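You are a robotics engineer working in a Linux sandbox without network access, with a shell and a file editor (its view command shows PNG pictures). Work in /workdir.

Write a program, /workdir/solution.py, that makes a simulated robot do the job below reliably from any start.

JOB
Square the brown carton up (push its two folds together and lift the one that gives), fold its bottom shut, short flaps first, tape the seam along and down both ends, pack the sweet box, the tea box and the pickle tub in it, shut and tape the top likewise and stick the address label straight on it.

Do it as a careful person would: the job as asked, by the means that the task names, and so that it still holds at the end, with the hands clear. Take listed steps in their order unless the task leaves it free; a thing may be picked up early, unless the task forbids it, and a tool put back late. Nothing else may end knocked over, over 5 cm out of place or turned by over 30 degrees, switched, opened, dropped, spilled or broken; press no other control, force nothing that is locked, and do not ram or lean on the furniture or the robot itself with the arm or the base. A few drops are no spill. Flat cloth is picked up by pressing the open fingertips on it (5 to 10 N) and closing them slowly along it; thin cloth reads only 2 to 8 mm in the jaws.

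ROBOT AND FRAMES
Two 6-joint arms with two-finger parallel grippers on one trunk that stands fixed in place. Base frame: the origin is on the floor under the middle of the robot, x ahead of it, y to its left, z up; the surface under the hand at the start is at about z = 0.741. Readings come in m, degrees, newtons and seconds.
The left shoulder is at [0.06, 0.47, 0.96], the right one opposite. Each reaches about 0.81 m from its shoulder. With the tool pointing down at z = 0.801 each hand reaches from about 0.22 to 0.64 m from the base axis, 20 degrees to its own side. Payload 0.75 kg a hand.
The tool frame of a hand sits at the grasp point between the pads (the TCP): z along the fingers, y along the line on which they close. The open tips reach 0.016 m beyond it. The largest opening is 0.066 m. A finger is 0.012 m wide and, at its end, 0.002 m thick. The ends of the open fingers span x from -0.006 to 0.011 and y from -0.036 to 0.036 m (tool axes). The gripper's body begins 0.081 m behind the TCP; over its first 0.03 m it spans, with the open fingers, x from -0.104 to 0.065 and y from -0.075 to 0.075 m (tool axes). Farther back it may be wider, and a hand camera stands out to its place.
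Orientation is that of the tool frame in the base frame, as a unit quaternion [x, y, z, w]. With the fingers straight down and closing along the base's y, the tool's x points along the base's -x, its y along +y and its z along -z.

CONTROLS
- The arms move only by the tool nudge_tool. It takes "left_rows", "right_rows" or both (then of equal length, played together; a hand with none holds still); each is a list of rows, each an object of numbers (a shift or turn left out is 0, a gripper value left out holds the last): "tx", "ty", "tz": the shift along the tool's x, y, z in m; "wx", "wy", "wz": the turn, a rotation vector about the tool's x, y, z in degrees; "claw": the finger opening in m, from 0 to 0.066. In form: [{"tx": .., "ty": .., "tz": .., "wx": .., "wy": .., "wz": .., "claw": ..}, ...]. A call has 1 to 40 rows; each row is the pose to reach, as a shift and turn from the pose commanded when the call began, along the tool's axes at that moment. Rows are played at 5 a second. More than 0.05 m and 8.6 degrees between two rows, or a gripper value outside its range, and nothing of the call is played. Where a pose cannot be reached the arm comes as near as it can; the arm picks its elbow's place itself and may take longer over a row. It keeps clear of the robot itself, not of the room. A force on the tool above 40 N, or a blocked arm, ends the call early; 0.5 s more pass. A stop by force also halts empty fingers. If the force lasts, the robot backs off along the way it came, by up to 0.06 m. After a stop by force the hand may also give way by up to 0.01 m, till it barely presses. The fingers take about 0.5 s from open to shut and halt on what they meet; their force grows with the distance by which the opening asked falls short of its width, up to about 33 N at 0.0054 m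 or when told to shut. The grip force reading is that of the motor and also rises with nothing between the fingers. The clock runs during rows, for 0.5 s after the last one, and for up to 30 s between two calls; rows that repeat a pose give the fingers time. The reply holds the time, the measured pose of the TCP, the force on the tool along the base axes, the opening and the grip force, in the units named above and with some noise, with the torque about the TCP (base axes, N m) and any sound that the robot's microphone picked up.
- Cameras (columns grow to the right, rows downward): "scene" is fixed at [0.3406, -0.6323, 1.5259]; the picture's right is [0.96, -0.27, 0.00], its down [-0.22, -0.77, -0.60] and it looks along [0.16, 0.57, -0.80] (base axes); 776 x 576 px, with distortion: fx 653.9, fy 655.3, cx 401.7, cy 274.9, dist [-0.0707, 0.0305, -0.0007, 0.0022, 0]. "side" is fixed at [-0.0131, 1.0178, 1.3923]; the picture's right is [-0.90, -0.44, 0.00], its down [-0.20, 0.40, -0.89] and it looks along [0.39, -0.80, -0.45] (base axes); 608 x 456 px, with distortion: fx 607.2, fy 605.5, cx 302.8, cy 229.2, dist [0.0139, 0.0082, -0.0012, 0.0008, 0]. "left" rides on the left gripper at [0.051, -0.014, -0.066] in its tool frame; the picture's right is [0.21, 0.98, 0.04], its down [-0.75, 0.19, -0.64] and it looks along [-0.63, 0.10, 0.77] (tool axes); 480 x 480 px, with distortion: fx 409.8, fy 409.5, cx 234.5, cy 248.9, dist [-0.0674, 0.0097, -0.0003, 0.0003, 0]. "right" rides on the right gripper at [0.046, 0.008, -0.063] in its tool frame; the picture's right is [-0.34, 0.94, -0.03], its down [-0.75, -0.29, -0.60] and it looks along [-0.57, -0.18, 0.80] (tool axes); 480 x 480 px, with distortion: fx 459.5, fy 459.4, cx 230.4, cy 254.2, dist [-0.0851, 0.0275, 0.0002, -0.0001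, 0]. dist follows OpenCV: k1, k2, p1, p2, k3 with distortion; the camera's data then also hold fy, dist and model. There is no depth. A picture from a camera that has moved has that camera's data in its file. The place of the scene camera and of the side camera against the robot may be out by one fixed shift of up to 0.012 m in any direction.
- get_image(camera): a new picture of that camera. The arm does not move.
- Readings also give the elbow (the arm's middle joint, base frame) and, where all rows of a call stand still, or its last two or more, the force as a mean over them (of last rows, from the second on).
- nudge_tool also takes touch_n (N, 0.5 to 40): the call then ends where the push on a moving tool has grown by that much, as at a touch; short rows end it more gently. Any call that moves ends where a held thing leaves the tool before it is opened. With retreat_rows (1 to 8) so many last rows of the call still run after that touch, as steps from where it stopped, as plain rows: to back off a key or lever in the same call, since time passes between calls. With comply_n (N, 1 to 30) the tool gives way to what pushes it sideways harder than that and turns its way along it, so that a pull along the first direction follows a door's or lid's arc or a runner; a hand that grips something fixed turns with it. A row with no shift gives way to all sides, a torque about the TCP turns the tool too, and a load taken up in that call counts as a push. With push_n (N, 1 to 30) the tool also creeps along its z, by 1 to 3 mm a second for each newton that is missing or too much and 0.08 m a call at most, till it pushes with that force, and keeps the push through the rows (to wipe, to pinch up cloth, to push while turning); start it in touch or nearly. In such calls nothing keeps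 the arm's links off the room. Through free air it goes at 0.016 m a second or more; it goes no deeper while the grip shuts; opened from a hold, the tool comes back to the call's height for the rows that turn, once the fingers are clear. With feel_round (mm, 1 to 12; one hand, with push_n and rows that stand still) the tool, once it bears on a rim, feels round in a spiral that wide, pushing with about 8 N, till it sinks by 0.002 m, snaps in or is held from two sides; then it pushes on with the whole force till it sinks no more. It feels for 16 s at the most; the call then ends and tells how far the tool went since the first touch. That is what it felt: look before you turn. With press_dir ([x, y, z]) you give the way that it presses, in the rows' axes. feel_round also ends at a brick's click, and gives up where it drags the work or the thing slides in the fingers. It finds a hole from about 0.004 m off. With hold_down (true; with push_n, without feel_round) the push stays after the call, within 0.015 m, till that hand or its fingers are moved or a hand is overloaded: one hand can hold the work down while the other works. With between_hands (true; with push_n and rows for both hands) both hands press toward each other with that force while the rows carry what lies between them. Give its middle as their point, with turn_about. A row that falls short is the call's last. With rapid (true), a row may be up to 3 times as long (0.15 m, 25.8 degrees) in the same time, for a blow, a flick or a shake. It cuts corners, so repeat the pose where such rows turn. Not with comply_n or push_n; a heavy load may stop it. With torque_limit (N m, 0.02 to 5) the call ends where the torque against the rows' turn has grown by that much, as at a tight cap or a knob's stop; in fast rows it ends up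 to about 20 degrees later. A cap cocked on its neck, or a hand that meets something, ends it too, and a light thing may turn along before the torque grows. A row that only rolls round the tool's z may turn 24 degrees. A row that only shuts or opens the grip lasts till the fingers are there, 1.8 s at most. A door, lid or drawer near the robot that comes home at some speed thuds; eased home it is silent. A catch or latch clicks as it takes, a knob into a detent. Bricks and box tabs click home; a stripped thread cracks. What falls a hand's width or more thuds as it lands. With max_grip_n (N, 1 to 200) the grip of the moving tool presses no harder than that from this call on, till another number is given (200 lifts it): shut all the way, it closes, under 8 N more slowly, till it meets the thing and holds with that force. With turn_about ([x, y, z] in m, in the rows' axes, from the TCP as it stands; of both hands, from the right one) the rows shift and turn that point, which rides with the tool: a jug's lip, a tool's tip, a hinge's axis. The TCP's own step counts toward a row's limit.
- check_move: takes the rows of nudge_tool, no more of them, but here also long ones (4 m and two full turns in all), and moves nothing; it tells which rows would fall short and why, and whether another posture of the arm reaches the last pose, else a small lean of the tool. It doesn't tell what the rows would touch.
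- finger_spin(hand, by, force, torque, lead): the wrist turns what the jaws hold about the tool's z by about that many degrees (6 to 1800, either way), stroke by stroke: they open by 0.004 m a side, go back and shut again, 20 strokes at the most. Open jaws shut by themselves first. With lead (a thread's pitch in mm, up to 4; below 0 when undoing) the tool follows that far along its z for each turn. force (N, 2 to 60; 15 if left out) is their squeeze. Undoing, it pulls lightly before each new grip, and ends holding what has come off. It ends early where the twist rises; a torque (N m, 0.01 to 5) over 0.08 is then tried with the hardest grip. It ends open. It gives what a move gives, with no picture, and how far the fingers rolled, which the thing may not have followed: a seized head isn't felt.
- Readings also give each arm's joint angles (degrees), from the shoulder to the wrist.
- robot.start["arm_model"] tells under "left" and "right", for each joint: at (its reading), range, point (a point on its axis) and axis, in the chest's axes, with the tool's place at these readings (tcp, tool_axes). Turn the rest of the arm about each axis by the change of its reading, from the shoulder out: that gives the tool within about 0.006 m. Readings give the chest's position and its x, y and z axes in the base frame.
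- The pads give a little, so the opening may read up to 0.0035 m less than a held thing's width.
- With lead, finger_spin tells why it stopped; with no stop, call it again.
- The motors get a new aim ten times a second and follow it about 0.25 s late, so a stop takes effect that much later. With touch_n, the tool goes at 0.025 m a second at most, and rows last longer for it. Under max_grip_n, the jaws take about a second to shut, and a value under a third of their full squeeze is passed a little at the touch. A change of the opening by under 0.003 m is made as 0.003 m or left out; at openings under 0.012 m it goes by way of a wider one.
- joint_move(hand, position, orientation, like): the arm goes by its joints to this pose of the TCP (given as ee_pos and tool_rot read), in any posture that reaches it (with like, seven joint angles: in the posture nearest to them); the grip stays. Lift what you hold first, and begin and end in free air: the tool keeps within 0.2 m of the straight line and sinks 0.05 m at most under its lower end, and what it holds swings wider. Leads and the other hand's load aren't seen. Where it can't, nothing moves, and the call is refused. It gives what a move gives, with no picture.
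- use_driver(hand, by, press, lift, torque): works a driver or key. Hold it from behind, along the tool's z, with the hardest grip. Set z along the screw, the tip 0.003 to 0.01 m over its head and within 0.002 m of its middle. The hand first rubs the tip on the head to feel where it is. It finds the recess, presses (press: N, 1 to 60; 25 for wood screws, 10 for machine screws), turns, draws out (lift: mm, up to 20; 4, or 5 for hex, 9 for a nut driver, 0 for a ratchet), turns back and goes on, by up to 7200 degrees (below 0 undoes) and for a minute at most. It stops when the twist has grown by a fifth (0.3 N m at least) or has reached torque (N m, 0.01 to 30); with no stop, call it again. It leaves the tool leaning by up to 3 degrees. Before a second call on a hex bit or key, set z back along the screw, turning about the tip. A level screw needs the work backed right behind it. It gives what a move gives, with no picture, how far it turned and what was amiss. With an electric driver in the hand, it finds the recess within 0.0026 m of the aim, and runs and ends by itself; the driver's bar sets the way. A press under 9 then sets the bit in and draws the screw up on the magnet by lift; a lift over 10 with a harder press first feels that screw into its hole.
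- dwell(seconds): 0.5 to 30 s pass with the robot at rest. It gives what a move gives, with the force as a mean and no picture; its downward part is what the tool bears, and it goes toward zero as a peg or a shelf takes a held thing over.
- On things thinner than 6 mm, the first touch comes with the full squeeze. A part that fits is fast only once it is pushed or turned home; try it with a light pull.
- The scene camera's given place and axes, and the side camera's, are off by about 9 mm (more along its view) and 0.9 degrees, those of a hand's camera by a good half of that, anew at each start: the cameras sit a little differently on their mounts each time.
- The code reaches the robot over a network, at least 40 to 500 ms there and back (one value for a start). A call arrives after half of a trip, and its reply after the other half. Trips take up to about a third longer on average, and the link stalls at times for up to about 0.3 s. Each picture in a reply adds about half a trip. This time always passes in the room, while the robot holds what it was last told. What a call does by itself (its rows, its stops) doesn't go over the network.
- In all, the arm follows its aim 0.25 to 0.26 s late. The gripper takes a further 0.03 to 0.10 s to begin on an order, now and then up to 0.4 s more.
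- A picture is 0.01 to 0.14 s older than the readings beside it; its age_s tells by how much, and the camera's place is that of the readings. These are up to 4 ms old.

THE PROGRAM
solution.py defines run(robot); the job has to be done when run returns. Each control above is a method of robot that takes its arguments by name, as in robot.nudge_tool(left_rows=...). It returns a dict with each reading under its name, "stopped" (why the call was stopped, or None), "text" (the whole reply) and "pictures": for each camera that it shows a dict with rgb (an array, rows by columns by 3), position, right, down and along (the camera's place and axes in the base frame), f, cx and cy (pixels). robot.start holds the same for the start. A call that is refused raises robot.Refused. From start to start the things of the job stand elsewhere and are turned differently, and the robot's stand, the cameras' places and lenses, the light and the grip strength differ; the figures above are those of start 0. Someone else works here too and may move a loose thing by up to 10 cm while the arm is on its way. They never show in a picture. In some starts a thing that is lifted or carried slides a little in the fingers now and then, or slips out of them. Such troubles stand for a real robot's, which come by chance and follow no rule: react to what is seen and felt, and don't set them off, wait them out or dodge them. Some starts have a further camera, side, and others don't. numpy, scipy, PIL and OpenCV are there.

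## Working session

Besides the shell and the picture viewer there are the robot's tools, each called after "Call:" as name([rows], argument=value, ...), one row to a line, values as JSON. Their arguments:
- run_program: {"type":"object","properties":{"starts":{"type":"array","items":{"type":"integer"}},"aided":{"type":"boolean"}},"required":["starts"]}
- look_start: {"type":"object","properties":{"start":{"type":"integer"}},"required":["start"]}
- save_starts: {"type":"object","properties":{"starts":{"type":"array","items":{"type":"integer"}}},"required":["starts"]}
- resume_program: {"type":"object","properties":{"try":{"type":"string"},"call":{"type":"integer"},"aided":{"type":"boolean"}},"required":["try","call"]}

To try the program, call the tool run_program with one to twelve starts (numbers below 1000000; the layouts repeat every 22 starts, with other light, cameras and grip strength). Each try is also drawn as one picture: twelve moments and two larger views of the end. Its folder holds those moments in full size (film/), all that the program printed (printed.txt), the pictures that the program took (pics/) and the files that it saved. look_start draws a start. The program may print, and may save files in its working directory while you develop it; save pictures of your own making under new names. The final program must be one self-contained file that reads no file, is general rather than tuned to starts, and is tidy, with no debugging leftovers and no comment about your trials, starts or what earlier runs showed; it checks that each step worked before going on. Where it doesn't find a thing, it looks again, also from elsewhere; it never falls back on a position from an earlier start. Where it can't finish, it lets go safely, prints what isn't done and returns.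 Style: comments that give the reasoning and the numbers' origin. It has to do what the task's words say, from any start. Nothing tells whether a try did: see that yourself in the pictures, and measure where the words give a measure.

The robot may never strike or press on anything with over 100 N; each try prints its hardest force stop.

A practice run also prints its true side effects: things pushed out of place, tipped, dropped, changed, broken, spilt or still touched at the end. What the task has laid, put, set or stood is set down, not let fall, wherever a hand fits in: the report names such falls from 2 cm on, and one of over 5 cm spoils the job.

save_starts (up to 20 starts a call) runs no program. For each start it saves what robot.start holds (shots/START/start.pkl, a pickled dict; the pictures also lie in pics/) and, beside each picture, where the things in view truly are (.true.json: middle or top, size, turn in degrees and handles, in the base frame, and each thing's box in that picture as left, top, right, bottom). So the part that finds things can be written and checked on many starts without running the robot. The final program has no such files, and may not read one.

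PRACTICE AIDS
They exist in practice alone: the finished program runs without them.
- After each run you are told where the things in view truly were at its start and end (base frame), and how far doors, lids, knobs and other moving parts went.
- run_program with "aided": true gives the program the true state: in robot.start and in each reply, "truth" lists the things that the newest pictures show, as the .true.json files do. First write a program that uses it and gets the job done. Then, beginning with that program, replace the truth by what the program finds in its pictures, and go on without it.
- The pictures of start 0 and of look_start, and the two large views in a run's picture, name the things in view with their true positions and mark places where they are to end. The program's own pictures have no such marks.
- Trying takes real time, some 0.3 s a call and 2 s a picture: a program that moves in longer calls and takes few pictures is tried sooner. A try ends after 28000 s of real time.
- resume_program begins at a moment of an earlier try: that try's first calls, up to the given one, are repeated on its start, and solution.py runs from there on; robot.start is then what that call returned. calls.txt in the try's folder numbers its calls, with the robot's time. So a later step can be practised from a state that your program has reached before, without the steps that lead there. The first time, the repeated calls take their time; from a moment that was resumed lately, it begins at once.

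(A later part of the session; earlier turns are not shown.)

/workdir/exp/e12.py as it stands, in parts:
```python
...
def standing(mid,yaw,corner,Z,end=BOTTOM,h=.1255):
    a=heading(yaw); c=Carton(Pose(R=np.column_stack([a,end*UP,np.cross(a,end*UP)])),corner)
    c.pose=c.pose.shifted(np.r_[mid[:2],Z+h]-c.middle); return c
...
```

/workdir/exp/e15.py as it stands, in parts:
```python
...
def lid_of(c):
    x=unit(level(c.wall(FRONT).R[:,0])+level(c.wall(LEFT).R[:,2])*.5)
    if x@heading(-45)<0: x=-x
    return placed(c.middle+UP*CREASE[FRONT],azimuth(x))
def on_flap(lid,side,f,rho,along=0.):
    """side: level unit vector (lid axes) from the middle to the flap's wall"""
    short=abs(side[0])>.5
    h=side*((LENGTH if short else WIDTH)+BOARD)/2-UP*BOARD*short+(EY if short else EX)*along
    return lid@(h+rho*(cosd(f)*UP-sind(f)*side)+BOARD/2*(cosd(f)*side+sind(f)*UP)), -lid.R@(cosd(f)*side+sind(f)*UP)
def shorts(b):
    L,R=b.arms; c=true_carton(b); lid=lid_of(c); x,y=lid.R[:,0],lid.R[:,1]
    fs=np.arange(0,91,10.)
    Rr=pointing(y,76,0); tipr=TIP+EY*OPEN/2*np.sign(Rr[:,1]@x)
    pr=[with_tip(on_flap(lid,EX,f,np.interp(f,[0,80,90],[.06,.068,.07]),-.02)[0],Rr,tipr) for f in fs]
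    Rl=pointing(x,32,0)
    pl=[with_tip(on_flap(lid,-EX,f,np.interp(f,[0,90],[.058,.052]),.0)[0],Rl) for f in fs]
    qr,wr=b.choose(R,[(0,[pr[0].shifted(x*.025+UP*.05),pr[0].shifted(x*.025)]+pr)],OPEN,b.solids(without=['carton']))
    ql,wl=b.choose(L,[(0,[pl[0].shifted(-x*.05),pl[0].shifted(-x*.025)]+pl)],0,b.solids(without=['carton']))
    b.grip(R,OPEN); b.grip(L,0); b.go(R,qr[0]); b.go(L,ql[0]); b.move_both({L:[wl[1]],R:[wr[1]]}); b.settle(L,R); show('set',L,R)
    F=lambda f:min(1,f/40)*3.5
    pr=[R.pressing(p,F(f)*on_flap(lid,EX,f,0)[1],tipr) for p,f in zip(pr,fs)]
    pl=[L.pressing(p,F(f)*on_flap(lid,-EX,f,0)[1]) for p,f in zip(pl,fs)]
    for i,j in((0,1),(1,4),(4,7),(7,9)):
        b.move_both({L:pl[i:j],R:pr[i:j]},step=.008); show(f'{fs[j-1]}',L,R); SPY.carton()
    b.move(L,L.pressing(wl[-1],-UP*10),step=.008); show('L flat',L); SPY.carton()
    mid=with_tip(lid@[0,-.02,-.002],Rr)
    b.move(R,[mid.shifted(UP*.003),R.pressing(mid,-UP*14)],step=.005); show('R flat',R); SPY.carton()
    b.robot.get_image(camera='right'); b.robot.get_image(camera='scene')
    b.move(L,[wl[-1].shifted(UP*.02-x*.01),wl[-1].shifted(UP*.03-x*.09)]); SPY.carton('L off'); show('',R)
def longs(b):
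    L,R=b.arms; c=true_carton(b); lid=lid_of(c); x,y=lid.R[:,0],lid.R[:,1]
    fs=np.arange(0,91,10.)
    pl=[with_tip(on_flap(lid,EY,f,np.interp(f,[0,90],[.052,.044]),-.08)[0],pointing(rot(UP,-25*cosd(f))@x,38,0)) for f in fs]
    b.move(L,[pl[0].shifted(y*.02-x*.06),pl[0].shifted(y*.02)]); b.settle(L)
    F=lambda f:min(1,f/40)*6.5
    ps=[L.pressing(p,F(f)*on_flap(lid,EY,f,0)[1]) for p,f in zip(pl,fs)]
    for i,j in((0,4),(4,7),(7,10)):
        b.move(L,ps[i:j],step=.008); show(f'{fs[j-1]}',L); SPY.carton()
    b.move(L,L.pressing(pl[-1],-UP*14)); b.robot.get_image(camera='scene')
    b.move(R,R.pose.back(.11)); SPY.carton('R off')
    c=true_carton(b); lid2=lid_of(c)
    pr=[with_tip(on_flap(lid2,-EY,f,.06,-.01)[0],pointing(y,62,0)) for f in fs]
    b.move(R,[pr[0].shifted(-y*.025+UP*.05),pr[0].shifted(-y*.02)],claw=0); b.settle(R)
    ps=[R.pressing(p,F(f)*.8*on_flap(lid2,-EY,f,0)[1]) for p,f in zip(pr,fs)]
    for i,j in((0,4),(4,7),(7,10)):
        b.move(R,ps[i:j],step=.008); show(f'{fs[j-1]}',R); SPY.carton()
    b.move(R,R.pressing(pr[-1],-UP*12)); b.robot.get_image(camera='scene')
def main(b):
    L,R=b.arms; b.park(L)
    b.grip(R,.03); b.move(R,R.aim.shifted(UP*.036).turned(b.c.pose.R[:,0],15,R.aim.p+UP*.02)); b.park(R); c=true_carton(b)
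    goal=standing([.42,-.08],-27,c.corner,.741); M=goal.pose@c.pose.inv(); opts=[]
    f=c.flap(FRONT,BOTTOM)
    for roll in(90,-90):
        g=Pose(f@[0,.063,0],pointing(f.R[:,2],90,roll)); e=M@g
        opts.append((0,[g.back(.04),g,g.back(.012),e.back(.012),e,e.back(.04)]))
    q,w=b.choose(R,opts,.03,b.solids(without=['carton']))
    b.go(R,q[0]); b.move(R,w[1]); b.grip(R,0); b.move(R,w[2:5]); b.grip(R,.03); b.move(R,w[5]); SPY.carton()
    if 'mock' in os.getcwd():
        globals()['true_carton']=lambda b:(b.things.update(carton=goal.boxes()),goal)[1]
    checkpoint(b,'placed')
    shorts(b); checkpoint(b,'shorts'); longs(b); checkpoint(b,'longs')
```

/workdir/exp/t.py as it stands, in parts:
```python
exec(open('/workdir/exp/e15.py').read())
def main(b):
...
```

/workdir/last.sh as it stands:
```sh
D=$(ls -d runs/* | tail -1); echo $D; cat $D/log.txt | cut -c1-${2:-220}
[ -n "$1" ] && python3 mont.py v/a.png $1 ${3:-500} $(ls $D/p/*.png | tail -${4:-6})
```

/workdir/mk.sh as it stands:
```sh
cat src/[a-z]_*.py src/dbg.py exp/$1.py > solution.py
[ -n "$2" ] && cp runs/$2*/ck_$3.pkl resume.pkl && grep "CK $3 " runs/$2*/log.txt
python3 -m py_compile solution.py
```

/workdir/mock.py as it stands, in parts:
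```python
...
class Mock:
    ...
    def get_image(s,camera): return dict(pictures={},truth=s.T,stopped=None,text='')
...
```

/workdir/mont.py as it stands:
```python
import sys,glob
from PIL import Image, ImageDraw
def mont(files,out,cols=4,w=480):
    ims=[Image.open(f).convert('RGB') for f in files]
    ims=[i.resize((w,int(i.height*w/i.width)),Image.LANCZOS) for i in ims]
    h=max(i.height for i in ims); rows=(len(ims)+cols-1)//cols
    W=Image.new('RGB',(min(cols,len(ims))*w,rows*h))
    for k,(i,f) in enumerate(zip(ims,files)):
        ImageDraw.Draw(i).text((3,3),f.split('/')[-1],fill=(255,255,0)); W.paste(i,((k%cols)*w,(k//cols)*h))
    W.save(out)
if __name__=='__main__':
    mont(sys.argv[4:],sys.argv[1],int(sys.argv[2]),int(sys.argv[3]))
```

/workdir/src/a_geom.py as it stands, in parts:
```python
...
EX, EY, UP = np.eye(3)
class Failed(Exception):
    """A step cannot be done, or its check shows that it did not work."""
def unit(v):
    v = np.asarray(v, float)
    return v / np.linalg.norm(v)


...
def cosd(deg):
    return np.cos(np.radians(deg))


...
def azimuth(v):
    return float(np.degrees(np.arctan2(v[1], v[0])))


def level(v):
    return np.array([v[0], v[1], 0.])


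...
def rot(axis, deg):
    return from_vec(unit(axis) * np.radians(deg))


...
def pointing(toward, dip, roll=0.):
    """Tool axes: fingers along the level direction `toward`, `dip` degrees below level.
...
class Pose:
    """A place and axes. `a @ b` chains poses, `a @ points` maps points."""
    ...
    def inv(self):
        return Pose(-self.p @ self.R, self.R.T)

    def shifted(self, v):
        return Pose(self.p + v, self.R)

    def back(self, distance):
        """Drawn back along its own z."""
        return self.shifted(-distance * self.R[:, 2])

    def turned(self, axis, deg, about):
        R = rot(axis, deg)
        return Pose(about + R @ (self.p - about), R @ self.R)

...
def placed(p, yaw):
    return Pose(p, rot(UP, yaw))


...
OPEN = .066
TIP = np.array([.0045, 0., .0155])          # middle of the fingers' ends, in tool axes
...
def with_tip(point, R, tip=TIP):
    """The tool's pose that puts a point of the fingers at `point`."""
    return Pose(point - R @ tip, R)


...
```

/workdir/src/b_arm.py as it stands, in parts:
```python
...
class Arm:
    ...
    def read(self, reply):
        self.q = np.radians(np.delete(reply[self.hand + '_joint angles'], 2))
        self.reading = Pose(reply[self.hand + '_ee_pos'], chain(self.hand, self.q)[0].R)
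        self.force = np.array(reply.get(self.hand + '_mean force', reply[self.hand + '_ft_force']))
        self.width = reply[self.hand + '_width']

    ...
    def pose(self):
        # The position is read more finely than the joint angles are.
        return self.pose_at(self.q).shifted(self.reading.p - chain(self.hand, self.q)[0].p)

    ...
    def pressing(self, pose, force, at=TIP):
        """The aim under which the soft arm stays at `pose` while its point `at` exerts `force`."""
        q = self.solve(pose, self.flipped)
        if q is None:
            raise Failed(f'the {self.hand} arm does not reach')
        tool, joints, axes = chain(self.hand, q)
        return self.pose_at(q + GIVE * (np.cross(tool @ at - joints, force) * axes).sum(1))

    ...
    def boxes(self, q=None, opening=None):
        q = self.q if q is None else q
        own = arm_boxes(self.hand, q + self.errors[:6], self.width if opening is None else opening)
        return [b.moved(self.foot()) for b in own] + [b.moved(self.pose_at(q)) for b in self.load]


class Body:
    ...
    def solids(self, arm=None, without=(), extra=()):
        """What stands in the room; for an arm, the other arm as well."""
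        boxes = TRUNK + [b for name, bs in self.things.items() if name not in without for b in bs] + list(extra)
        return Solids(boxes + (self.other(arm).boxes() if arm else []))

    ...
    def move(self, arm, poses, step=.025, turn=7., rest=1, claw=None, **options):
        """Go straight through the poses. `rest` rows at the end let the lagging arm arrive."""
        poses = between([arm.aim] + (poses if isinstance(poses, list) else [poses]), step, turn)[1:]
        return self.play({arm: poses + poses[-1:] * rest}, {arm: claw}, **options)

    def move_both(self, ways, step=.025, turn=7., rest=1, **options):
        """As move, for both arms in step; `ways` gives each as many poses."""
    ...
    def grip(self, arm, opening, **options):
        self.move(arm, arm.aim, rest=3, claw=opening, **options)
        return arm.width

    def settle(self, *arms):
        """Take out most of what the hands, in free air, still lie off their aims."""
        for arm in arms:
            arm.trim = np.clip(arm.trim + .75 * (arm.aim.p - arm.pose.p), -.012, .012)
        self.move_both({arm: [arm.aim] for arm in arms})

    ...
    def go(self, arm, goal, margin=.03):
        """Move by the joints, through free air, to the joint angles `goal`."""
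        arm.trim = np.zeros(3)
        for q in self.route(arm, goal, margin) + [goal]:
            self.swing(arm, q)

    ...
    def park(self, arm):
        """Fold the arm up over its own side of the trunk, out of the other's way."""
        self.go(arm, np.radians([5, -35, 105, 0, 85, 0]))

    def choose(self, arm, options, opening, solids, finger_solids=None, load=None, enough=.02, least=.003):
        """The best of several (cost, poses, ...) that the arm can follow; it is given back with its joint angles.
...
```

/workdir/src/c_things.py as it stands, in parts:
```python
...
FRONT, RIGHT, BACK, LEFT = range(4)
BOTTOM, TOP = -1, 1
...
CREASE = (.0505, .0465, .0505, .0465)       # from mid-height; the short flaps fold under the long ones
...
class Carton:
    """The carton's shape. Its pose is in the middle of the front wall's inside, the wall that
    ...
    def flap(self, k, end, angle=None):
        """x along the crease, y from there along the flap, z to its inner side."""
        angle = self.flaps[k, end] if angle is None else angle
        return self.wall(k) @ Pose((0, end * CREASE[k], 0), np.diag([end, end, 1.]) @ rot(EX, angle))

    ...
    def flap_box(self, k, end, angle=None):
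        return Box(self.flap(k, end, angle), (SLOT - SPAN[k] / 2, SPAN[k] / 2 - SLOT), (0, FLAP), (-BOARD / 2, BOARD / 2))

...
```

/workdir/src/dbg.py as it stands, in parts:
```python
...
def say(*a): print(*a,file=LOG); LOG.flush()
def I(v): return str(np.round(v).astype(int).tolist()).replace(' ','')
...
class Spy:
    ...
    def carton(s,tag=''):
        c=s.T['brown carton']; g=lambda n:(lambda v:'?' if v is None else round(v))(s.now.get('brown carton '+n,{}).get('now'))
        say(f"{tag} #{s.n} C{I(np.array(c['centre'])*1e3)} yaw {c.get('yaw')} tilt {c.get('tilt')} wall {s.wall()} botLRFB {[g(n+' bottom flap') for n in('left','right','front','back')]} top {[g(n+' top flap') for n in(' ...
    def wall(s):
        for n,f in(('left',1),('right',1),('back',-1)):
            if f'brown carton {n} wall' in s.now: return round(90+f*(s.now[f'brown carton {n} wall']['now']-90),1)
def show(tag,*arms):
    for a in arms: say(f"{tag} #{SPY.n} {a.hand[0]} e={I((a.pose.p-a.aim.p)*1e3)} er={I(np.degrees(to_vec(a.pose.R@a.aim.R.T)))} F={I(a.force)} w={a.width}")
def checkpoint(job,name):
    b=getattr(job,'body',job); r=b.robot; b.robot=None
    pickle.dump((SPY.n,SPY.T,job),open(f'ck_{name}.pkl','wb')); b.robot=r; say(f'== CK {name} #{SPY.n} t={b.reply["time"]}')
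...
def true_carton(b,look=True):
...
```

View /workdir/v/a.png

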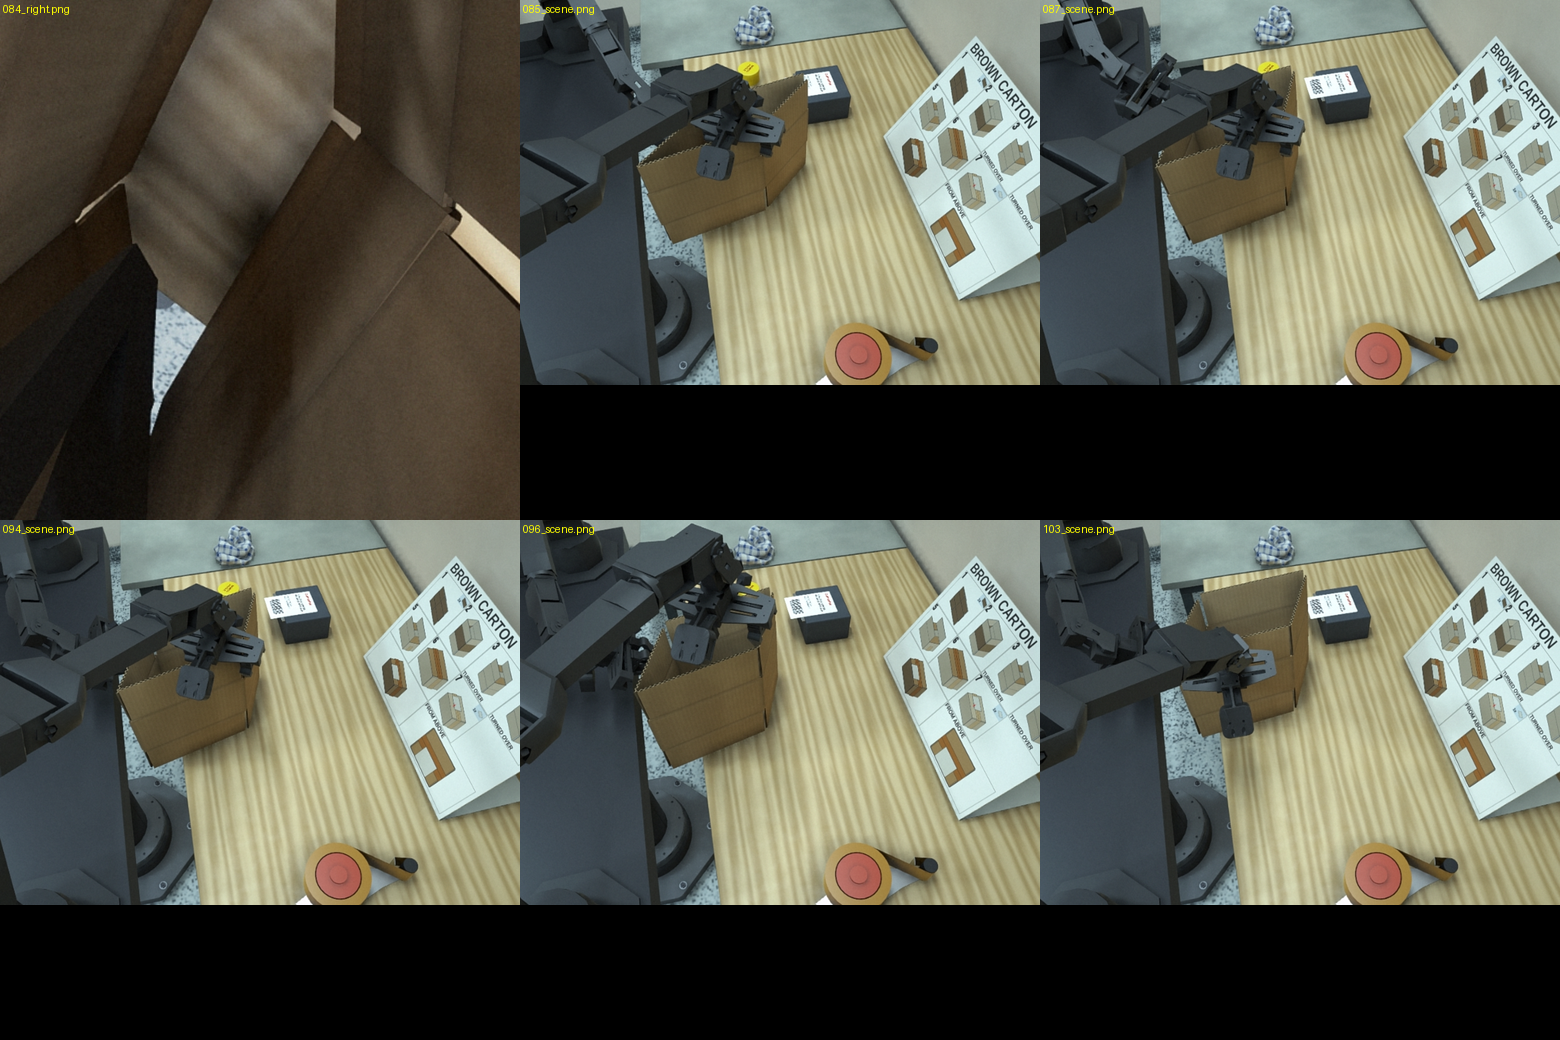

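```bash
cd /workdir && python3 - <<'E'
s=open('exp/e15.py').read()
s=s.replace("x=unit(level(c.wall(FRONT).R[:,0])+level(c.wall(LEFT).R[:,2])*.5)","x=unit(level(c.wall(FRONT).R[:,0]))")
s=s.replace("[.058,.052]),.0)","[.058,.052]),-.026)").replace("]),-.02)[0],Rr","]),-.016)[0],Rr").replace("lid@[0,-.02,-.002]","lid@[0,-.016,-.002]")
s=s.replace("+pl)],0,b.solids","+pl)],OPEN,b.solids").replace("b.grip(L,0); b.go","b.grip(L,OPEN); b.go").replace("pl[0].shifted(-x*.025)","pl[0].shifted(-x*.035)").replace("pl[0].shifted(-x*.05)","pl[0].shifted(-x*.06)")
s=s.replace("for i,j in((0,1),(1,4),(4,7),(7,9)):","for i,j in((0,1),(1,2),(2,3),(3,5),(5,7),(7,9)):")
s=s.replace("show(f'{fs[j-1]}',L,R); SPY.carton()\n","show(f'{fs[j-1]}',L,R); SPY.carton()\n        if abs(SPY.wall()-90)>20: raise Failed('sheared')\n")
s=s.replace("pl[0].shifted(y*.02)]); b.settle","pl[0].shifted(y*.02)],claw=0); b.settle")
s=s[:s.index('def main')]+'''def main(b):
    shorts(b); checkpoint(b,'shorts'); longs(b); checkpoint(b,'longs')
'''
open('exp/e16.py','w').write(s)
E
sh mk.sh e16 020 placed && python3 mock.py r
```

```text
== CK placed #69 t=160.6
model err 0.052175175975695987
== CK shorts #89 t=33.6
model err 0.052175175975695987
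model err 0.052175175975695987
== CK longs #106 t=59.8
real 0
```

Call:
resume_program(try="020_start0", call=69, aided=true)

```text
start 0: the program ran to its end; ended at 181 s after 12 calls; force stops 0; side effects: parcel left bottom is still touched; parcel back bottom is still touched; parcel right bottom is still touched; picture: runs/021_start0/film.png
truly, at the start (base frame, m): brown carton middle [0.477, -0.1, 0.743], turned -93.0 degrees; sweet box middle [0.367, 0.255, 0.76], turned -28.0 degrees; brown carton inside top [0.432, -0.098, 0.82], turned -93.0 degrees; tea box middle [0.37, 0.083, 0.762], turned 177.0 degrees; pickle tub middle [0.48, 0.294, 0.761], turned -135.0 degrees; address label middle [0.605, 0.148, 0.816], turned -93.0 degrees; brown carton left bottom flap middle [0.394, -0.066, 0.75], turned to 0.0 degrees (shut 90.0, open 0.0); brown carton front bottom flap middle [0.388, -0.096, 0.743], turned to 0.0 degrees (shut 90.0, open 0.0); brown carton back bottom flap middle [0.38, -0.245, 0.752], turned to 0.0 degrees (shut 90.0, open 0.0); brown carton left wall middle [0.478, -0.07, 0.75], turned to 2.0 degrees (shut 90.0, open 0.0); brown carton right bottom flap middle [0.383, -0.276, 0.746], turned to -0.0 degrees (shut 90.0, open 0.0); brown carton back wall middle [0.469, -0.25, 0.752], turned to 178.0 degrees (shut 90.0, open 0.0); brown carton right wall middle [0.467, -0.28, 0.746], turned to 2.0 degrees (shut 90.0, open 0.0); brown carton left top flap middle [0.563, -0.075, 0.75], turned to 0.0 degrees (shut 90.0, open 0.0); brown carton front top flap middle [0.566, -0.105, 0.743], turned to 0.0 degrees (shut 90.0, open 0.0); brown carton back top flap middle [0.558, -0.255, 0.752], turned to 0.0 degrees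 (shut 90.0, open 0.0)
truly, at the end (base frame, m): brown carton middle [0.366, -0.183, 0.868], turned -5.0 degrees; sweet box middle [0.367, 0.255, 0.76], turned -28.0 degrees; brown carton inside top [0.373, -0.107, 0.912], turned -5.0 degrees; tea box middle [0.37, 0.086, 0.762], turned 179.0 degrees; pickle tub middle [0.48, 0.294, 0.761], turned -135.0 degrees; address label middle [0.605, 0.148, 0.816], turned -93.0 degrees; brown carton left bottom flap middle [0.3, -0.107, 0.952], turned to 6.7 degrees (shut 90.0, open 0.0); brown carton right bottom flap middle [0.503, -0.124, 0.952], turned to 9.0 degrees (shut 90.0, open 0.0); brown carton back bottom flap middle [0.44, -0.044, 0.956], turned to -6.8 degrees (shut 90.0, open 0.0); brown carton left wall middle [0.296, -0.105, 0.868], turned to 66.2 degrees (shut 90.0, open 0.0); brown carton front bottom flap middle [0.366, -0.184, 0.957], turned to -0.3 degrees (shut 90.0, open 0.0); brown carton right wall middle [0.509, -0.127, 0.868], turned to 66.2 degrees (shut 90.0, open 0.0); brown carton back wall middle [0.439, -0.049, 0.868], turned to 113.8 degrees (shut 90.0, open 0.0); brown carton left top flap middle [0.296, -0.105, 0.783], turned to -1.4 degrees (shut 90.0, open 0.0); brown carton right top flap middle [0.508, -0.127, 0.783], turned to 0.4 degrees (shut 90.0, open 0.0); brown carton back top flap middle [0.439, -0.049, 0.779], turned to 0.0 degrees (shut 90.0, open 0.0)
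truly, parts that move: brown carton left bottom flap turns from 90 (shut) to 0 (open) degrees: 0 at the start, 0 to 6.7 on the way, 6.7 at the end; brown carton front bottom flap turns from 90 (shut) to 0 (open) degrees: 0 at the start, -0.3 to 0.3 on the way, -0.3 at the end; brown carton back bottom flap turns from 90 (shut) to 0 (open) degrees: 0 at the start, -6.8 to 0 on the way, -6.8 at the end; brown carton left wall turns from 90 (shut) to 0 (open) degrees: 2 at the start, 2 to 77 on the way, 66.2 at the end; brown carton right bottom flap turns from 90 (shut) to 0 (open) degrees: -0 at the start, -0 to 9 on the way, 9 at the end; brown carton back wall turns from 90 (shut) to 0 (open) degrees: 178 at the start, 103 to 178 on the way, 113.8 at the end; brown carton right wall turns from 90 (shut) to 0 (open) degrees: 2 at the start, 2 to 77 on the way, 66.2 at the end; brown carton left top flap turns from 90 (shut) to 0 (open) degrees: 0 at the start, -1.4 to 0 on the way, -1.4 at the end
```

```bash
cd /workdir && sh last.sh 3 200 450 6
```

```text
runs/021_start0
set #78 l e=[1,0,0] er=[0,0,0] F=[-1,6,-1] w=0.0656
set #78 r e=[0,-2,-1] er=[0,0,0] F=[3,2,-1] w=0.066
0.0 #79 l e=[-2,0,-1] er=[0,0,0] F=[-2,6,0] w=0.0656
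0.0 #79 r e=[2,-1,0] er=[0,0,0] F=[7,4,0] w=0.066
 #79 C[375,-155,868] yaw -21.0 tilt 90 wall 77.0 botLRFB [0,0,0,-6] top [-1,0,1,0]
10.0 #80 l e=[-7,-3,-1] er=[0,0,-1] F=[-3,7,-1] w=0.0656
10.0 #80 r e=[5,-5,-1] er=[0,0,-1] F=[10,5,1] w=0.066
 #80 C[374,-170,868] yaw -14.0 tilt 90 wall 76.4 botLRFB [5,5,0,-6] top [-1,0,1,0]
20.0 #81 l e=[-11,-5,-1] er=[0,0,-1] F=[-4,8,1] w=0.0656
20.0 #81 r e=[9,-8,2] er=[0,0,-1] F=[10,4,0] w=0.066
 #81 C[366,-183,868] yaw -5.0 tilt 90 wall 66.2 botLRFB [7,9,0,-7] top [-1,0,1,0]
Traceback (most recent call last):
  File "solution.py", line 659, in run
    try: main(job)
         ~~~~^^^^^
  File "solution.py", line 756, in main
    shorts(b); checkpoint(b,'shorts'); longs(b); checkpoint(b,'longs')
    ~~~~~~^^^
  File "solution.py", line 731, in shorts
    if abs(SPY.wall()-90)>20: raise Failed('sheared')
                              ^^^^^^^^^^^^^^^^^^^^^^^
<run_path>.Failed: sheared

real 16
```

```bash
cd /workdir && cat exp/e12.py | head -30; python3 - <<'E'
s=open('exp/e16.py').read()
s=s.replace("-.026)","-.016)")
s=s[:s.index('def main')]+'''def main(b):
    L,R=b.arms; b.park(L); c=true_carton(b)
    sq=Carton(Pose(),90.); sq.pose=c.wall(BACK)@sq.wall(BACK).inv(); lid=placed(sq.middle+UP*CREASE[FRONT],azimuth(sq.pose.R[:,0])); x=lid.R[:,0]
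    fs=np.arange(0,91,10.); opts=[]
    for dip,roll in((32,0),(32,180)):
        pl=[with_tip(on_flap(lid,-EX,f,np.interp(f,[0,90],[.058,.052]),.027)[0],pointing(x,dip,roll)) for f in fs]
        opts.append((0,[pl[0].shifted(-x*.06),pl[0].shifted(-x*.04)]+pl))
    q,w=b.choose(L,opts,OPEN,b.solids(L,without=['carton'])); b.grip(L,OPEN); b.go(L,q[0]); b.move(L,w[1]); b.settle(L)
    pl=[L.pressing(p,min(1,f/40)*3*on_flap(lid,-EX,f,0)[1]) for p,f in zip(w[2:],fs)]
    for i,j in((0,1),(1,2),(2,3),(3,5),(5,7),(7,10)):
        b.move(L,pl[i:j],step=.008); show(f'{fs[j-1]}',L); SPY.carton()
        if abs(SPY.wall()-90)>20: raise Failed('sheared')
    b.move(L,[w[-1].shifted(UP*.07-x*.07)]); SPY.carton('off'); b.park(L)
    b.grip(R,.03); b.move(R,R.aim.shifted(UP*.036).turned(b.c.pose.R[:,0],15,R.aim.p+UP*.02)); b.park(R); c=true_carton(b); SPY.carton()
    goal=standing([.42,-.08],-27,c.corner,.741); M=goal.pose@c.pose.inv(); opts=[]
    f=c.flap(FRONT,BOTTOM)
    for roll in(90,-90):
        g=Pose(f@[0,.063,0],pointing(f.R[:,2],90,roll)); e=M@g
        opts.append((0,[g.back(.04),g,g.back(.012),e.back(.012),e,e.back(.04)]))
    q,w=b.choose(R,opts,.03,b.solids(without=['carton']))
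    b.go(R,q[0]); b.move(R,w[1]); b.grip(R,0); b.move(R,w[2:5]); b.grip(R,.03); b.move(R,w[5]); SPY.carton()
    if 'mock' in os.getcwd():
        globals()['true_carton']=lambda b:(b.things.update(carton=goal.boxes()),goal)[1]
    checkpoint(b,'placed')
    shorts(b); checkpoint(b,'shorts'); longs(b); checkpoint(b,'longs')
'''
open('exp/e17.py','w').write(s)
E
sh mk.sh e17 018 sq && python3 mock.py r
```

```text
TW=-35
def standing(mid,yaw,corner,Z,end=BOTTOM,h=.1255):
    a=heading(yaw); c=Carton(Pose(R=np.column_stack([a,end*UP,np.cross(a,end*UP)])),corner)
    c.pose=c.pose.shifted(np.r_[mid[:2],Z+h]-c.middle); return c
def main(b):
    L,R=b.arms; Z=.741; c=b.c; a,u=unit(level(c.pose.R[:,0])),unit(level(c.pose.R[:,1]))
    diag=lambda th:np.degrees(np.arctan2(WIDTH*sind(th),LENGTH+WIDTH*cosd(th)))
    S=lambda th:standing([.47,-.15+.05*min(1,(th-33)/60)],-80-diag(th),th,Z+.006)
    G=b.G; L.holding=R.holding=False
    def pl(th,back=0,c=None):
        c=c or S(th); d=unit(level(c.edge(2)-c.edge(0))); return with_tip(c.wall(LEFT)@[.05,0,-.004-back],pointing(rot(UP,-15)@d,12,0))
    b.move(L,L.aim.back(.06)); b.grip(L,0); c=true_carton(b); p=pl(0,.015,c); b.move(L,[p.back(.04),p]); cur=50
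    for top in(115,130,150,168):
        ths=np.linspace(cur,top,8); ok=b.move_both({L:[pl(t) for t in ths],R:[S(t).flap(BACK,BOTTOM)@G for t in ths]},step=.015); show(f'{top} th={SPY.wall()}',L)
        if not ok or SPY.wall()<top-20: break
        cur=top*.5; ths=np.linspace(top,cur,8); b.move_both({L:[pl(t,.02) for t in ths],R:[S(t).flap(BACK,BOTTOM)@G for t in ths]},step=.015); SPY.carton('rel')
        checkpoint(b,f'b{top}')
    b.robot.get_image(camera='scene')
== CK sq #57 t=138.6
model err 0.030174473997494428
model err 0.030174473997494428
== CK placed #82 t=44.6
== CK shorts #101 t=77.2
== CK longs #116 t=103.2
real 0
```

Call:
resume_program(try="018_start0", call=57, aided=true)

```text
start 0: the program ran to its end; ended at 239 s after 61 calls; force stops 0; side effects: parcel back is still touched; parcel front bottom is still touched; parcel back bottom is still touched; picture: runs/022_start0/film.png
truly, at the start (base frame, m): brown carton middle [0.477, -0.1, 0.743], turned -93.0 degrees; sweet box middle [0.367, 0.255, 0.76], turned -28.0 degrees; brown carton inside top [0.432, -0.098, 0.82], turned -93.0 degrees; tea box middle [0.37, 0.083, 0.762], turned 177.0 degrees; pickle tub middle [0.48, 0.294, 0.761], turned -135.0 degrees; address label middle [0.605, 0.148, 0.816], turned -93.0 degrees; brown carton left bottom flap middle [0.394, -0.066, 0.75], turned to 0.0 degrees (shut 90.0, open 0.0); brown carton front bottom flap middle [0.388, -0.096, 0.743], turned to 0.0 degrees (shut 90.0, open 0.0); brown carton back bottom flap middle [0.38, -0.245, 0.752], turned to 0.0 degrees (shut 90.0, open 0.0); brown carton left wall middle [0.478, -0.07, 0.75], turned to 2.0 degrees (shut 90.0, open 0.0); brown carton right bottom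 flap middle [0.383, -0.276, 0.746], turned to -0.0 degrees (shut 90.0, open 0.0); brown carton back wall middle [0.469, -0.25, 0.752], turned to 178.0 degrees (shut 90.0, open 0.0); brown carton right wall middle [0.467, -0.28, 0.746], turned to 2.0 degrees (shut 90.0, open 0.0); brown carton left top flap middle [0.563, -0.075, 0.75], turned to 0.0 degrees (shut 90.0, open 0.0); brown carton front top flap middle [0.566, -0.105, 0.743], turned to 0.0 degrees (shut 90.0, open 0.0); brown carton back top flap middle [0.558, -0.255, 0.752], turned to 0.0 degrees (shut 90.0, open 0.0)
truly, at the end (base frame, m): brown carton middle [0.377, -0.099, 0.868], turned 13.0 degrees; sweet box middle [0.367, 0.255, 0.76], turned -28.0 degrees; tea box middle [0.37, 0.086, 0.762], turned 179.0 degrees; pickle tub middle [0.48, 0.294, 0.761], turned -135.0 degrees; address label middle [0.605, 0.148, 0.816], turned -93.0 degrees; brown carton front bottom flap middle [0.375, -0.093, 0.956], turned to 6.6 degrees (shut 90.0, open 0.0); brown carton back wall middle [0.332, 0.047, 0.864], turned to 85.9 degrees (shut 90.0, open 0.0); brown carton back bottom flap middle [0.331, 0.05, 0.952], turned to -0.2 degrees (shut 90.0, open 0.0); brown carton left bottom flap middle [0.273, -0.041, 0.942], turned to 38.7 degrees (shut 90.0, open 0.0); brown carton left wall middle [0.25, -0.05, 0.866], turned to 94.1 degrees (shut 90.0, open 0.0); brown carton back top flap middle [0.335, 0.033, 0.777], turned to 18.6 degrees (shut 90.0, open 0.0); brown carton left top flap middle [0.25, -0.053, 0.781], turned to -1.3 degrees (shut 90.0, open 0.0); brown carton front top flap middle [0.377, -0.101, 0.779], turned to 0.8 degrees (shut 90.0, open 0.0); brown carton right bottom flap middle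 [0.461, 0.002, 0.95], turned to -5.6 degrees (shut 90.0, open 0.0); brown carton right wall middle [0.458, -0.001, 0.866], turned to 94.1 degrees (shut 90.0, open 0.0); brown carton right top flap middle [0.459, -0.004, 0.781], turned to 0.4 degrees (shut 90.0, open 0.0)
truly, parts that move: brown carton left bottom flap turns from 90 (shut) to 0 (open) degrees: 0 at the start, 0 to 75.4 on the way, 38.7 at the end; brown carton front bottom flap turns from 90 (shut) to 0 (open) degrees: 0 at the start, -1.5 to 6.6 on the way, 6.6 at the end; brown carton back bottom flap turns from 90 (shut) to 0 (open) degrees: 0 at the start, -10 to 1.2 on the way, -0.2 at the end; brown carton left wall turns from 90 (shut) to 0 (open) degrees: 2 at the start, 2 to 98 on the way, 94.1 at the end; brown carton right bottom flap turns from 90 (shut) to 0 (open) degrees: -0 at the start, -16.3 to 10.4 on the way, -5.6 at the end; brown carton back wall turns from 90 (shut) to 0 (open) degrees: 178 at the start, 82 to 178 on the way, 85.9 at the end; brown carton right wall turns from 90 (shut) to 0 (open) degrees: 2 at the start, 2 to 98 on the way, 94.1 at the end; brown carton left top flap turns from 90 (shut) to 0 (open) degrees: 0 at the start, -1.4 to 0 on the way, -1.3 at the end
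```

```bash
cd /workdir && sh last.sh 3 200 450 6
```

```text
runs/022_start0
0.0 #64 l e=[3,4,0] er=[0,0,0] F=[-5,6,0] w=0.066
 #64 C[383,-112,868] yaw -76.0 tilt 90 wall 85.8 botLRFB [5,0,0,0] top [-1,0,2,0]
10.0 #65 l e=[3,6,0] er=[0,0,1] F=[-5,7,0] w=0.066
 #65 C[385,-124,868] yaw -76.0 tilt 90 wall 90.5 botLRFB [7,0,0,0] top [-1,0,2,0]
20.0 #66 l e=[8,10,-1] er=[0,0,1] F=[-6,9,1] w=0.066
 #66 C[386,-126,868] yaw -76.0 tilt 90 wall 91.1 botLRFB [15,0,0,-1] top [-1,0,2,0]
40.0 #67 l e=[13,8,7] er=[-1,0,1] F=[-8,12,4] w=0.0655
 #67 C[391,-133,868] yaw -77.0 tilt 90 wall 91.8 botLRFB [26,0,0,-1] top [-1,0,1,0]
60.0 #68 l e=[13,7,18] er=[-2,-1,1] F=[-8,12,10] w=0.0651
 #68 C[394,-138,868] yaw -78.0 tilt 90 wall 92.7 botLRFB [36,0,0,-2] top [-1,0,0,1]
90.0 #69 l e=[8,-2,23] er=[-2,-1,1] F=[-2,2,10] w=0.0649
 #69 C[395,-138,868] yaw -78.0 tilt 90 wall 92.4 botLRFB [75,0,0,-2] top [-1,0,0,1]
off #70 C[389,-135,868] yaw -76.0 tilt 90 wall 94.5 botLRFB [38,0,0,-1] top [-1,0,1,0]
 #76 C[388,-136,868] yaw -76.0 tilt 90 wall 94.6 botLRFB [?,0,0,?] top [?,?,?,?]
 #82 C[390,-150,868] yaw -28.0 tilt 90 wall 88.0 botLRFB [38,0,0,-6] top [-1,0,0,?]
== CK placed #82 t=182.4
set #90 l e=[-1,1,0] er=[0,0,0] F=[-2,6,0] w=0.066
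set #90 r e=[-1,1,-1] er=[0,0,0] F=[7,4,0] w=0.066
0.0 #91 l e=[1,0,2] er=[0,0,0] F=[-2,7,0] w=0.066
0.0 #91 r e=[1,-2,-2] er=[0,0,0] F=[9,6,2] w=0.066
 #91 C[390,-150,868] yaw -28.0 tilt 90 wall 88.0 botLRFB [38,0,0,-6] top [-1,0,0,?]
10.0 #92 l e=[0,-1,1] er=[0,0,0] F=[-2,6,0] w=0.066
10.0 #92 r e=[2,-2,-2] er=[0,0,0] F=[8,5,2] w=0.066
 #92 C[380,-144,868] yaw -28.0 tilt 90 wall 87.8 botLRFB [38,0,0,-6] top [-1,0,0,?]
20.0 #93 l e=[0,-1,1] er=[0,0,0] F=[-2,7,-1] w=0.066
20.0 #93 r e=[3,-5,0] er=[0,0,0] F=[9,4,1] w=0.066
 #93 C[372,-140,868] yaw -28.0 tilt 90 wall 87.8 botLRFB [41,2,0,-6] top [-1,0,0,?]
40.0 #94 l e=[-4,-3,2] er=[0,0,-1] F=[-4,7,1] w=0.066
40.0 #94 r e=[10,-11,6] er=[0,-1,-1] F=[10,3,3] w=0.066
 #94 C[367,-139,868] yaw -28.0 tilt 90 wall 90.8 botLRFB [62,10,0,-6] top [-1,0,1,?]
60.0 #95 l e=[-5,-5,11] er=[-1,-1,-1] F=[-4,6,7] w=0.0658
60.0 #95 r e=[11,-11,5] er=[0,-1,-1] F=[7,2,1] w=0.066
 #95 C[352,-135,868] yaw -27.0 tilt 90 wall 93.1 botLRFB [69,6,0,-6] top [-1,0,2,0]
80.0 #96 l e=[-9,-12,29] er=[-3,-1,-1] F=[-8,9,17] w=0.066
80.0 #96 r e=[17,-15,11] er=[0,-2,-2] F=[4,-2,3] w=0.066
 #96 C[350,-141,867] yaw -26.0 tilt 90 wall 94.8 botLRFB [69,6,0,-7] top [-1,0,6,0]
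L flat #97 l e=[-7,-19,54] er=[-7,-2,-1] F=[-7,9,28] w=0.0659
 #97 C[349,-144,867] yaw -25.0 tilt 90 wall 94.8 botLRFB [71,6,1,-8] top [-1,0,9,0]
R flat #98 r e=[26,-15,15] er=[1,-3,-2] F=[9,-1,11] w=0.066
 #98 C[348,-145,867] yaw -25.0 tilt 90 wall 95.0 botLRFB [72,4,2,-10] top [-1,0,10,-1]
L off #101 C[310,-116,868] yaw -27.0 tilt 90 wall 98.0 botLRFB [59,-13,1,-10] top [-1,0,2,?]
 #101 r e=[4,4,15] er=[1,-2,0] F=[1,2,12] w=0.066
== CK shorts #101 t=212.1
30.0 #105 l e=[3,3,1] er=[0,0,0] F=[0,5,2] w=0.0
 #105 C[296,-131,871] yaw -17.0 tilt 90 wall 87.0 botLRFB [38,-16,1,-1] top [?,0,2,1]
60.0 #106 l e=[2,0,1] er=[0,0,0] F=[-1,6,2] w=0.0
 #106 C[293,-144,871] yaw -10.0 tilt 90 wall 86.0 botLRFB [38,-16,0,-3] top [-1,0,?,1]
90.0 #107 l e=[2,2,0] er=[0,0,0] F=[0,5,0] w=0.0
 #107 C[293,-147,871] yaw -8.0 tilt 90 wall 84.1 botLRFB [38,-16,-2,-5] top [-1,0,?,1]
R off #110 C[300,-147,868] yaw -8.0 tilt 90 wall 84.2 botLRFB [38,-6,-2,-5] top [-1,?,1,1]
30.0 #114 r e=[9,-11,0] er=[0,0,-2] F=[1,-10,1] w=0.0
 #114 C[345,-122,878] yaw 9.0 tilt 94 wall 84.2 botLRFB [38,-6,-1,-1] top [-1,0,1,4]
60.0 #115 r e=[21,-19,5] er=[0,-1,-3] F=[2,-19,7] w=0.0
 #115 C[364,-106,873] yaw 13.0 tilt 93 wall 88.7 botLRFB [38,-6,2,1] top [-1,0,1,14]
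90.0 #116 r e=[29,-21,8] er=[0,-1,-4] F=[5,-18,15] w=0.0
 #116 C[376,-99,868] yaw 13.0 tilt 92 wall 93.7 botLRFB [39,-6,6,0] top [-1,0,1,19]
== CK longs #118 t=238.2
real 112
```

```bash
cd /workdir && cat runs/019*/log.txt | paste - - | sed 's/er=\[[-0-9,]*\]//; s/w=0.0[0-9]*//; s/top.*//; s/tilt//' | cut -c1-150; cat runs/019*/log.txt | grep ' e=' | cut -c1-60; python3 mont.py v/a.png 2 700 $(ls runs/022*/film/* | head -4); ls runs/022*/film/
```

```text
 #61 C[381,-88,868] yaw -76.0  90 wall 76.6 botLRFB [0,0,0,-6] 
 #68 C[385,-101,868] yaw -76.0  90 wall 77.2 botLRFB [8,0,0,-6] 
 #69 C[386,-110,868] yaw -76.0  90 wall 77.8 botLRFB [21,0,-2,-6] 
 #70 C[386,-110,868] yaw -76.0  90 wall 78.0 botLRFB [38,0,-7,-6] 
 #71 C[367,-76,889] yaw -84.0  91 wall 86.9 botLRFB [72,0,-2,-6] 
 #72 C[369,-67,893] yaw -82.0  91 wall 87.6 botLRFB [87,0,-1,-6] 
 #73 C[382,-73,889] yaw -67.0  90 wall 91.5 botLRFB [90,0,7,-7] 
 #81 r e=[3,-3,4]  F=[-4,-5,4] 	 #81 C[351,-18,868] yaw -89.0  90 wall 87.5 botLRFB [38,12,0,-7] 
 #82 r e=[5,-1,9]  F=[-5,-3,6] 	 #82 C[352,-17,868] yaw -88.0  90 wall 87.4 botLRFB [38,30,0,-7] 
 #83 r e=[1,2,11]  F=[-3,0,7] 	 #83 C[349,-17,868] yaw -88.0  90 wall 87.4 botLRFB [38,52,0,-7] 
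 #84 r e=[-5,15,23]  F=[0,5,8] 	 #84 C[344,-38,868] yaw -89.0  90 wall 88.9 botLRFB [29,57,0,-7] 
 #85 r e=[-6,21,33]  F=[-3,6,17] 	 #85 C[342,-41,868] yaw -89.0  90 wall 88.4 botLRFB [27,62,0,-7] 
 #86 r e=[-6,27,40]  F=[-2,6,21] 	 #86 C[340,-44,868] yaw -89.0  90 wall 86.7 botLRFB [22,72,1,-7] 
released #87 C[341,-73,868] yaw -89.0  90 wall 89.0 botLRFB [2,20,1,-7] 
real 54	
 #68 l e=[3,2,6] er=[-1,0,1] F=[-5,6,4] w=0.0401
 #69 l e=[5,1,15] er=[-2,0,1] F=[-5,5,7] w=0.0401
 #70 l e=[5,0,23] er=[-3,0,1] F=[-2,2,10] w=0.0399
 #71 l e=[2,-1,17] er=[-2,-1,1] F=[-3,4,4] w=0.0399
 #72 l e=[2,-3,16] er=[-2,0,1] F=[-4,5,7] w=0.0399
 #73 l e=[5,-7,30] er=[-4,-1,1] F=[-1,3,14] w=0.0393
 #81 r e=[3,-3,4] er=[1,0,-1] F=[-4,-5,4] w=0.0404
 #82 r e=[5,-1,9] er=[1,0,-1] F=[-5,-3,6] w=0.0403
 #83 r e=[1,2,11] er=[1,0,-1] F=[-3,0,7] w=0.0401
 #84 r e=[-5,15,23] er=[3,-1,1] F=[0,5,8] w=0.0404
 #85 r e=[-6,21,33] er=[4,-1,0] F=[-3,6,17] w=0.0403
 #86 r e=[-6,27,40] er=[5,-2,-1] F=[-2,6,21] w=0.0401
00_139s.png
01_142s.png
02_151s.png
03_167s.png
04_172s.png
05_183s.png
06_193s.png
07_210s.png
08_212s.png
09_224s.png
10_226s.png
11_239s.png
```

```bash
cd /workdir
cat >> src/dbg.py <<'E'
def row(tag,*arms):
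    c=SPY.T['brown carton']; g=lambda n:(lambda v:'?' if v is None else round(v))(SPY.now.get('brown carton '+n,{}).get('now'))
    say(f"{tag} #{SPY.n} "+' '.join(f"{a.hand[0]} e{I((a.pose.p-a.aim.p)*1e3)} F{I(a.force)}" for a in arms)+f" C{I(np.array(c['centre'])*1e3)} y{c.get('yaw'):.0f} t{c.get('tilt')} w{SPY.wall()} {[g(n+f' {END} flap') for n in('left','right','front','back')]}".replace("'","").replace(', ',','))
END='bottom'
E
python3 - <<'E'
s=open('exp/e17.py').read()
s=s[:s.index('def shorts')]+'''
FS=np.arange(0,91,10.)
def flap_force(lid,side,f,rho,creased=False):
    torque=(.3+.1*f/90)*(1 if abs(side[0])>.5 else 1.42)*(np.clip((f-38)/52,0,1) if creased else min(1,f/10))
    return torque/rho*on_flap(lid,side,f,0)[1]
def shorts(b):
    L,R=b.arms; c=true_carton(b); lid=lid_of(c); x,y=lid.R[:,0],lid.R[:,1]
    longs=[c.flap_box(k,BOTTOM) for k in(FRONT,BACK)]
    Rr=pointing(y,76,0); tipr=TIP+EY*OPEN/2*np.sign(Rr[:,1]@x)
    pr=[with_tip(on_flap(lid,EX,f,np.interp(f,[0,80,90],[.062,.068,.07]),-.016)[0],Rr,tipr) for f in FS]
    pl=[with_tip(on_flap(lid,-EX,f,.052,-.008)[0],pointing(x,35,180),np.array([.008,0,.0155])) for f in FS]
    qr,wr=b.choose(R,[(0,[pr[0].shifted(x*.02+UP*.05),pr[0].shifted(x*.02)]+pr)],OPEN,b.solids(without=['carton'],extra=longs),least=-.01)
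    ql,wl=b.choose(L,[(0,[pl[0].shifted(-x*.03)]+pl)],.03,b.solids(without=['carton'],extra=longs),least=-.01)
    b.grip(R,OPEN); b.grip(L,.03); b.go(R,qr[0]); b.go(L,ql[0]); b.move_both({L:[wl[2]],R:[wr[1]]}); b.settle(L,R); row('set',L,R)
    ps=[L.pressing(p,flap_force(lid,-EX,f,.052,True)) for p,f in zip(pl,FS)]
    for i,j in((2,6),(6,8),(8,9),(9,10)):
        b.move(L,ps[i:j],step=.008); row(FS[j-1],L)
    ps=[R.pressing(p,flap_force(lid,EX,f,.065),tipr) for p,f in zip(pr,FS)]
    hold=[L.pressing(pl[-1],-UP*14-level(flap_force(lid,EX,f,.065))) for f in FS]
    for i,j in((0,1),(1,2),(2,3),(3,5),(5,7),(7,9)):
        b.move_both({L:hold[i:j],R:ps[i:j]},step=.008); row(FS[j-1],L,R)
    mid=with_tip(lid@[0,-.016,-.002],Rr)
    b.move(R,[R.pressing(mid.shifted(UP*.003),-UP*5),R.pressing(mid,-UP*20)],step=.005); row('R flat',R)
    b.robot.get_image(camera='right'); b.robot.get_image(camera='scene')
    b.move(L,[wl[-1].shifted(UP*.015),wl[-1].shifted(UP*.03-x*.09)]); row('L off',R)
def longs(b):
    L,R=b.arms; c=true_carton(b); lid=lid_of(c); x,y=lid.R[:,0],lid.R[:,1]
    if min(c.flaps[LEFT,BOTTOM],c.flaps[RIGHT,BOTTOM])<75 and 'mock' not in os.getcwd(): raise Failed('short')
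    pl=[with_tip(on_flap(lid,EY,f,.062,-.08)[0],pointing(rot(UP,-25*cosd(f))@x,40,180)) for f in FS]
    b.move(L,[pl[0].shifted(y*.02-x*.06),pl[0].shifted(y*.02)],claw=0); b.settle(L)
    ps=[L.pressing(p,flap_force(lid,EY,f,.062)) for p,f in zip(pl,FS)]
    hold=[R.pressing(R.pose,-UP*20-level(flap_force(lid,EY,f,.062))) for f in FS]
    for i,j in((0,2),(2,4),(4,7),(7,10)):
        b.move_both({R:hold[i:j],L:ps[i:j]},step=.008); row(FS[j-1],L,R)
    b.move(L,L.pressing(pl[-1],-UP*16)); row('L hold',L); b.robot.get_image(camera='scene')
    b.move(R,R.pose.back(.11)); row('R off',L)
    c=true_carton(b); lid2=lid_of(c)
    pr=[with_tip(on_flap(lid2,-EY,f,.062,-.02)[0],pointing(y,62,0)) for f in FS]
    b.move(R,[pr[0].shifted(-y*.025+UP*.05),pr[0].shifted(-y*.02)],claw=0); b.settle(R)
    ps=[R.pressing(p,flap_force(lid2,-EY,f,.062)) for p,f in zip(pr,FS)]
    hold=[L.pressing(L.pose,-UP*16-level(flap_force(lid,-EY,f,.062))) for f in FS]
    for i,j in((0,2),(2,4),(4,7),(7,10)):
        b.move_both({L:hold[i:j],R:ps[i:j]},step=.008); row(FS[j-1],L,R)
    b.move(R,R.pressing(pr[-1],-UP*14)); row('R hold',L,R); b.robot.get_image(camera='scene')
def main(b):
    if 'mock' in os.getcwd():
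        goal=standing([.42,-.08],-27,90,.741); globals()['true_carton']=lambda b:(b.things.update(carton=goal.boxes()),goal)[1]
    shorts(b); checkpoint(b,'shorts'); longs(b); checkpoint(b,'longs')
'''
open('exp/e18.py','w').write(s)
E
sh mk.sh e18 022 placed && python3 mock.py r | grep -v ' C\['
```

```text
== CK placed #82 t=182.4
== CK shorts #104 t=39.4
== CK longs #121 t=69.8
real 0
```

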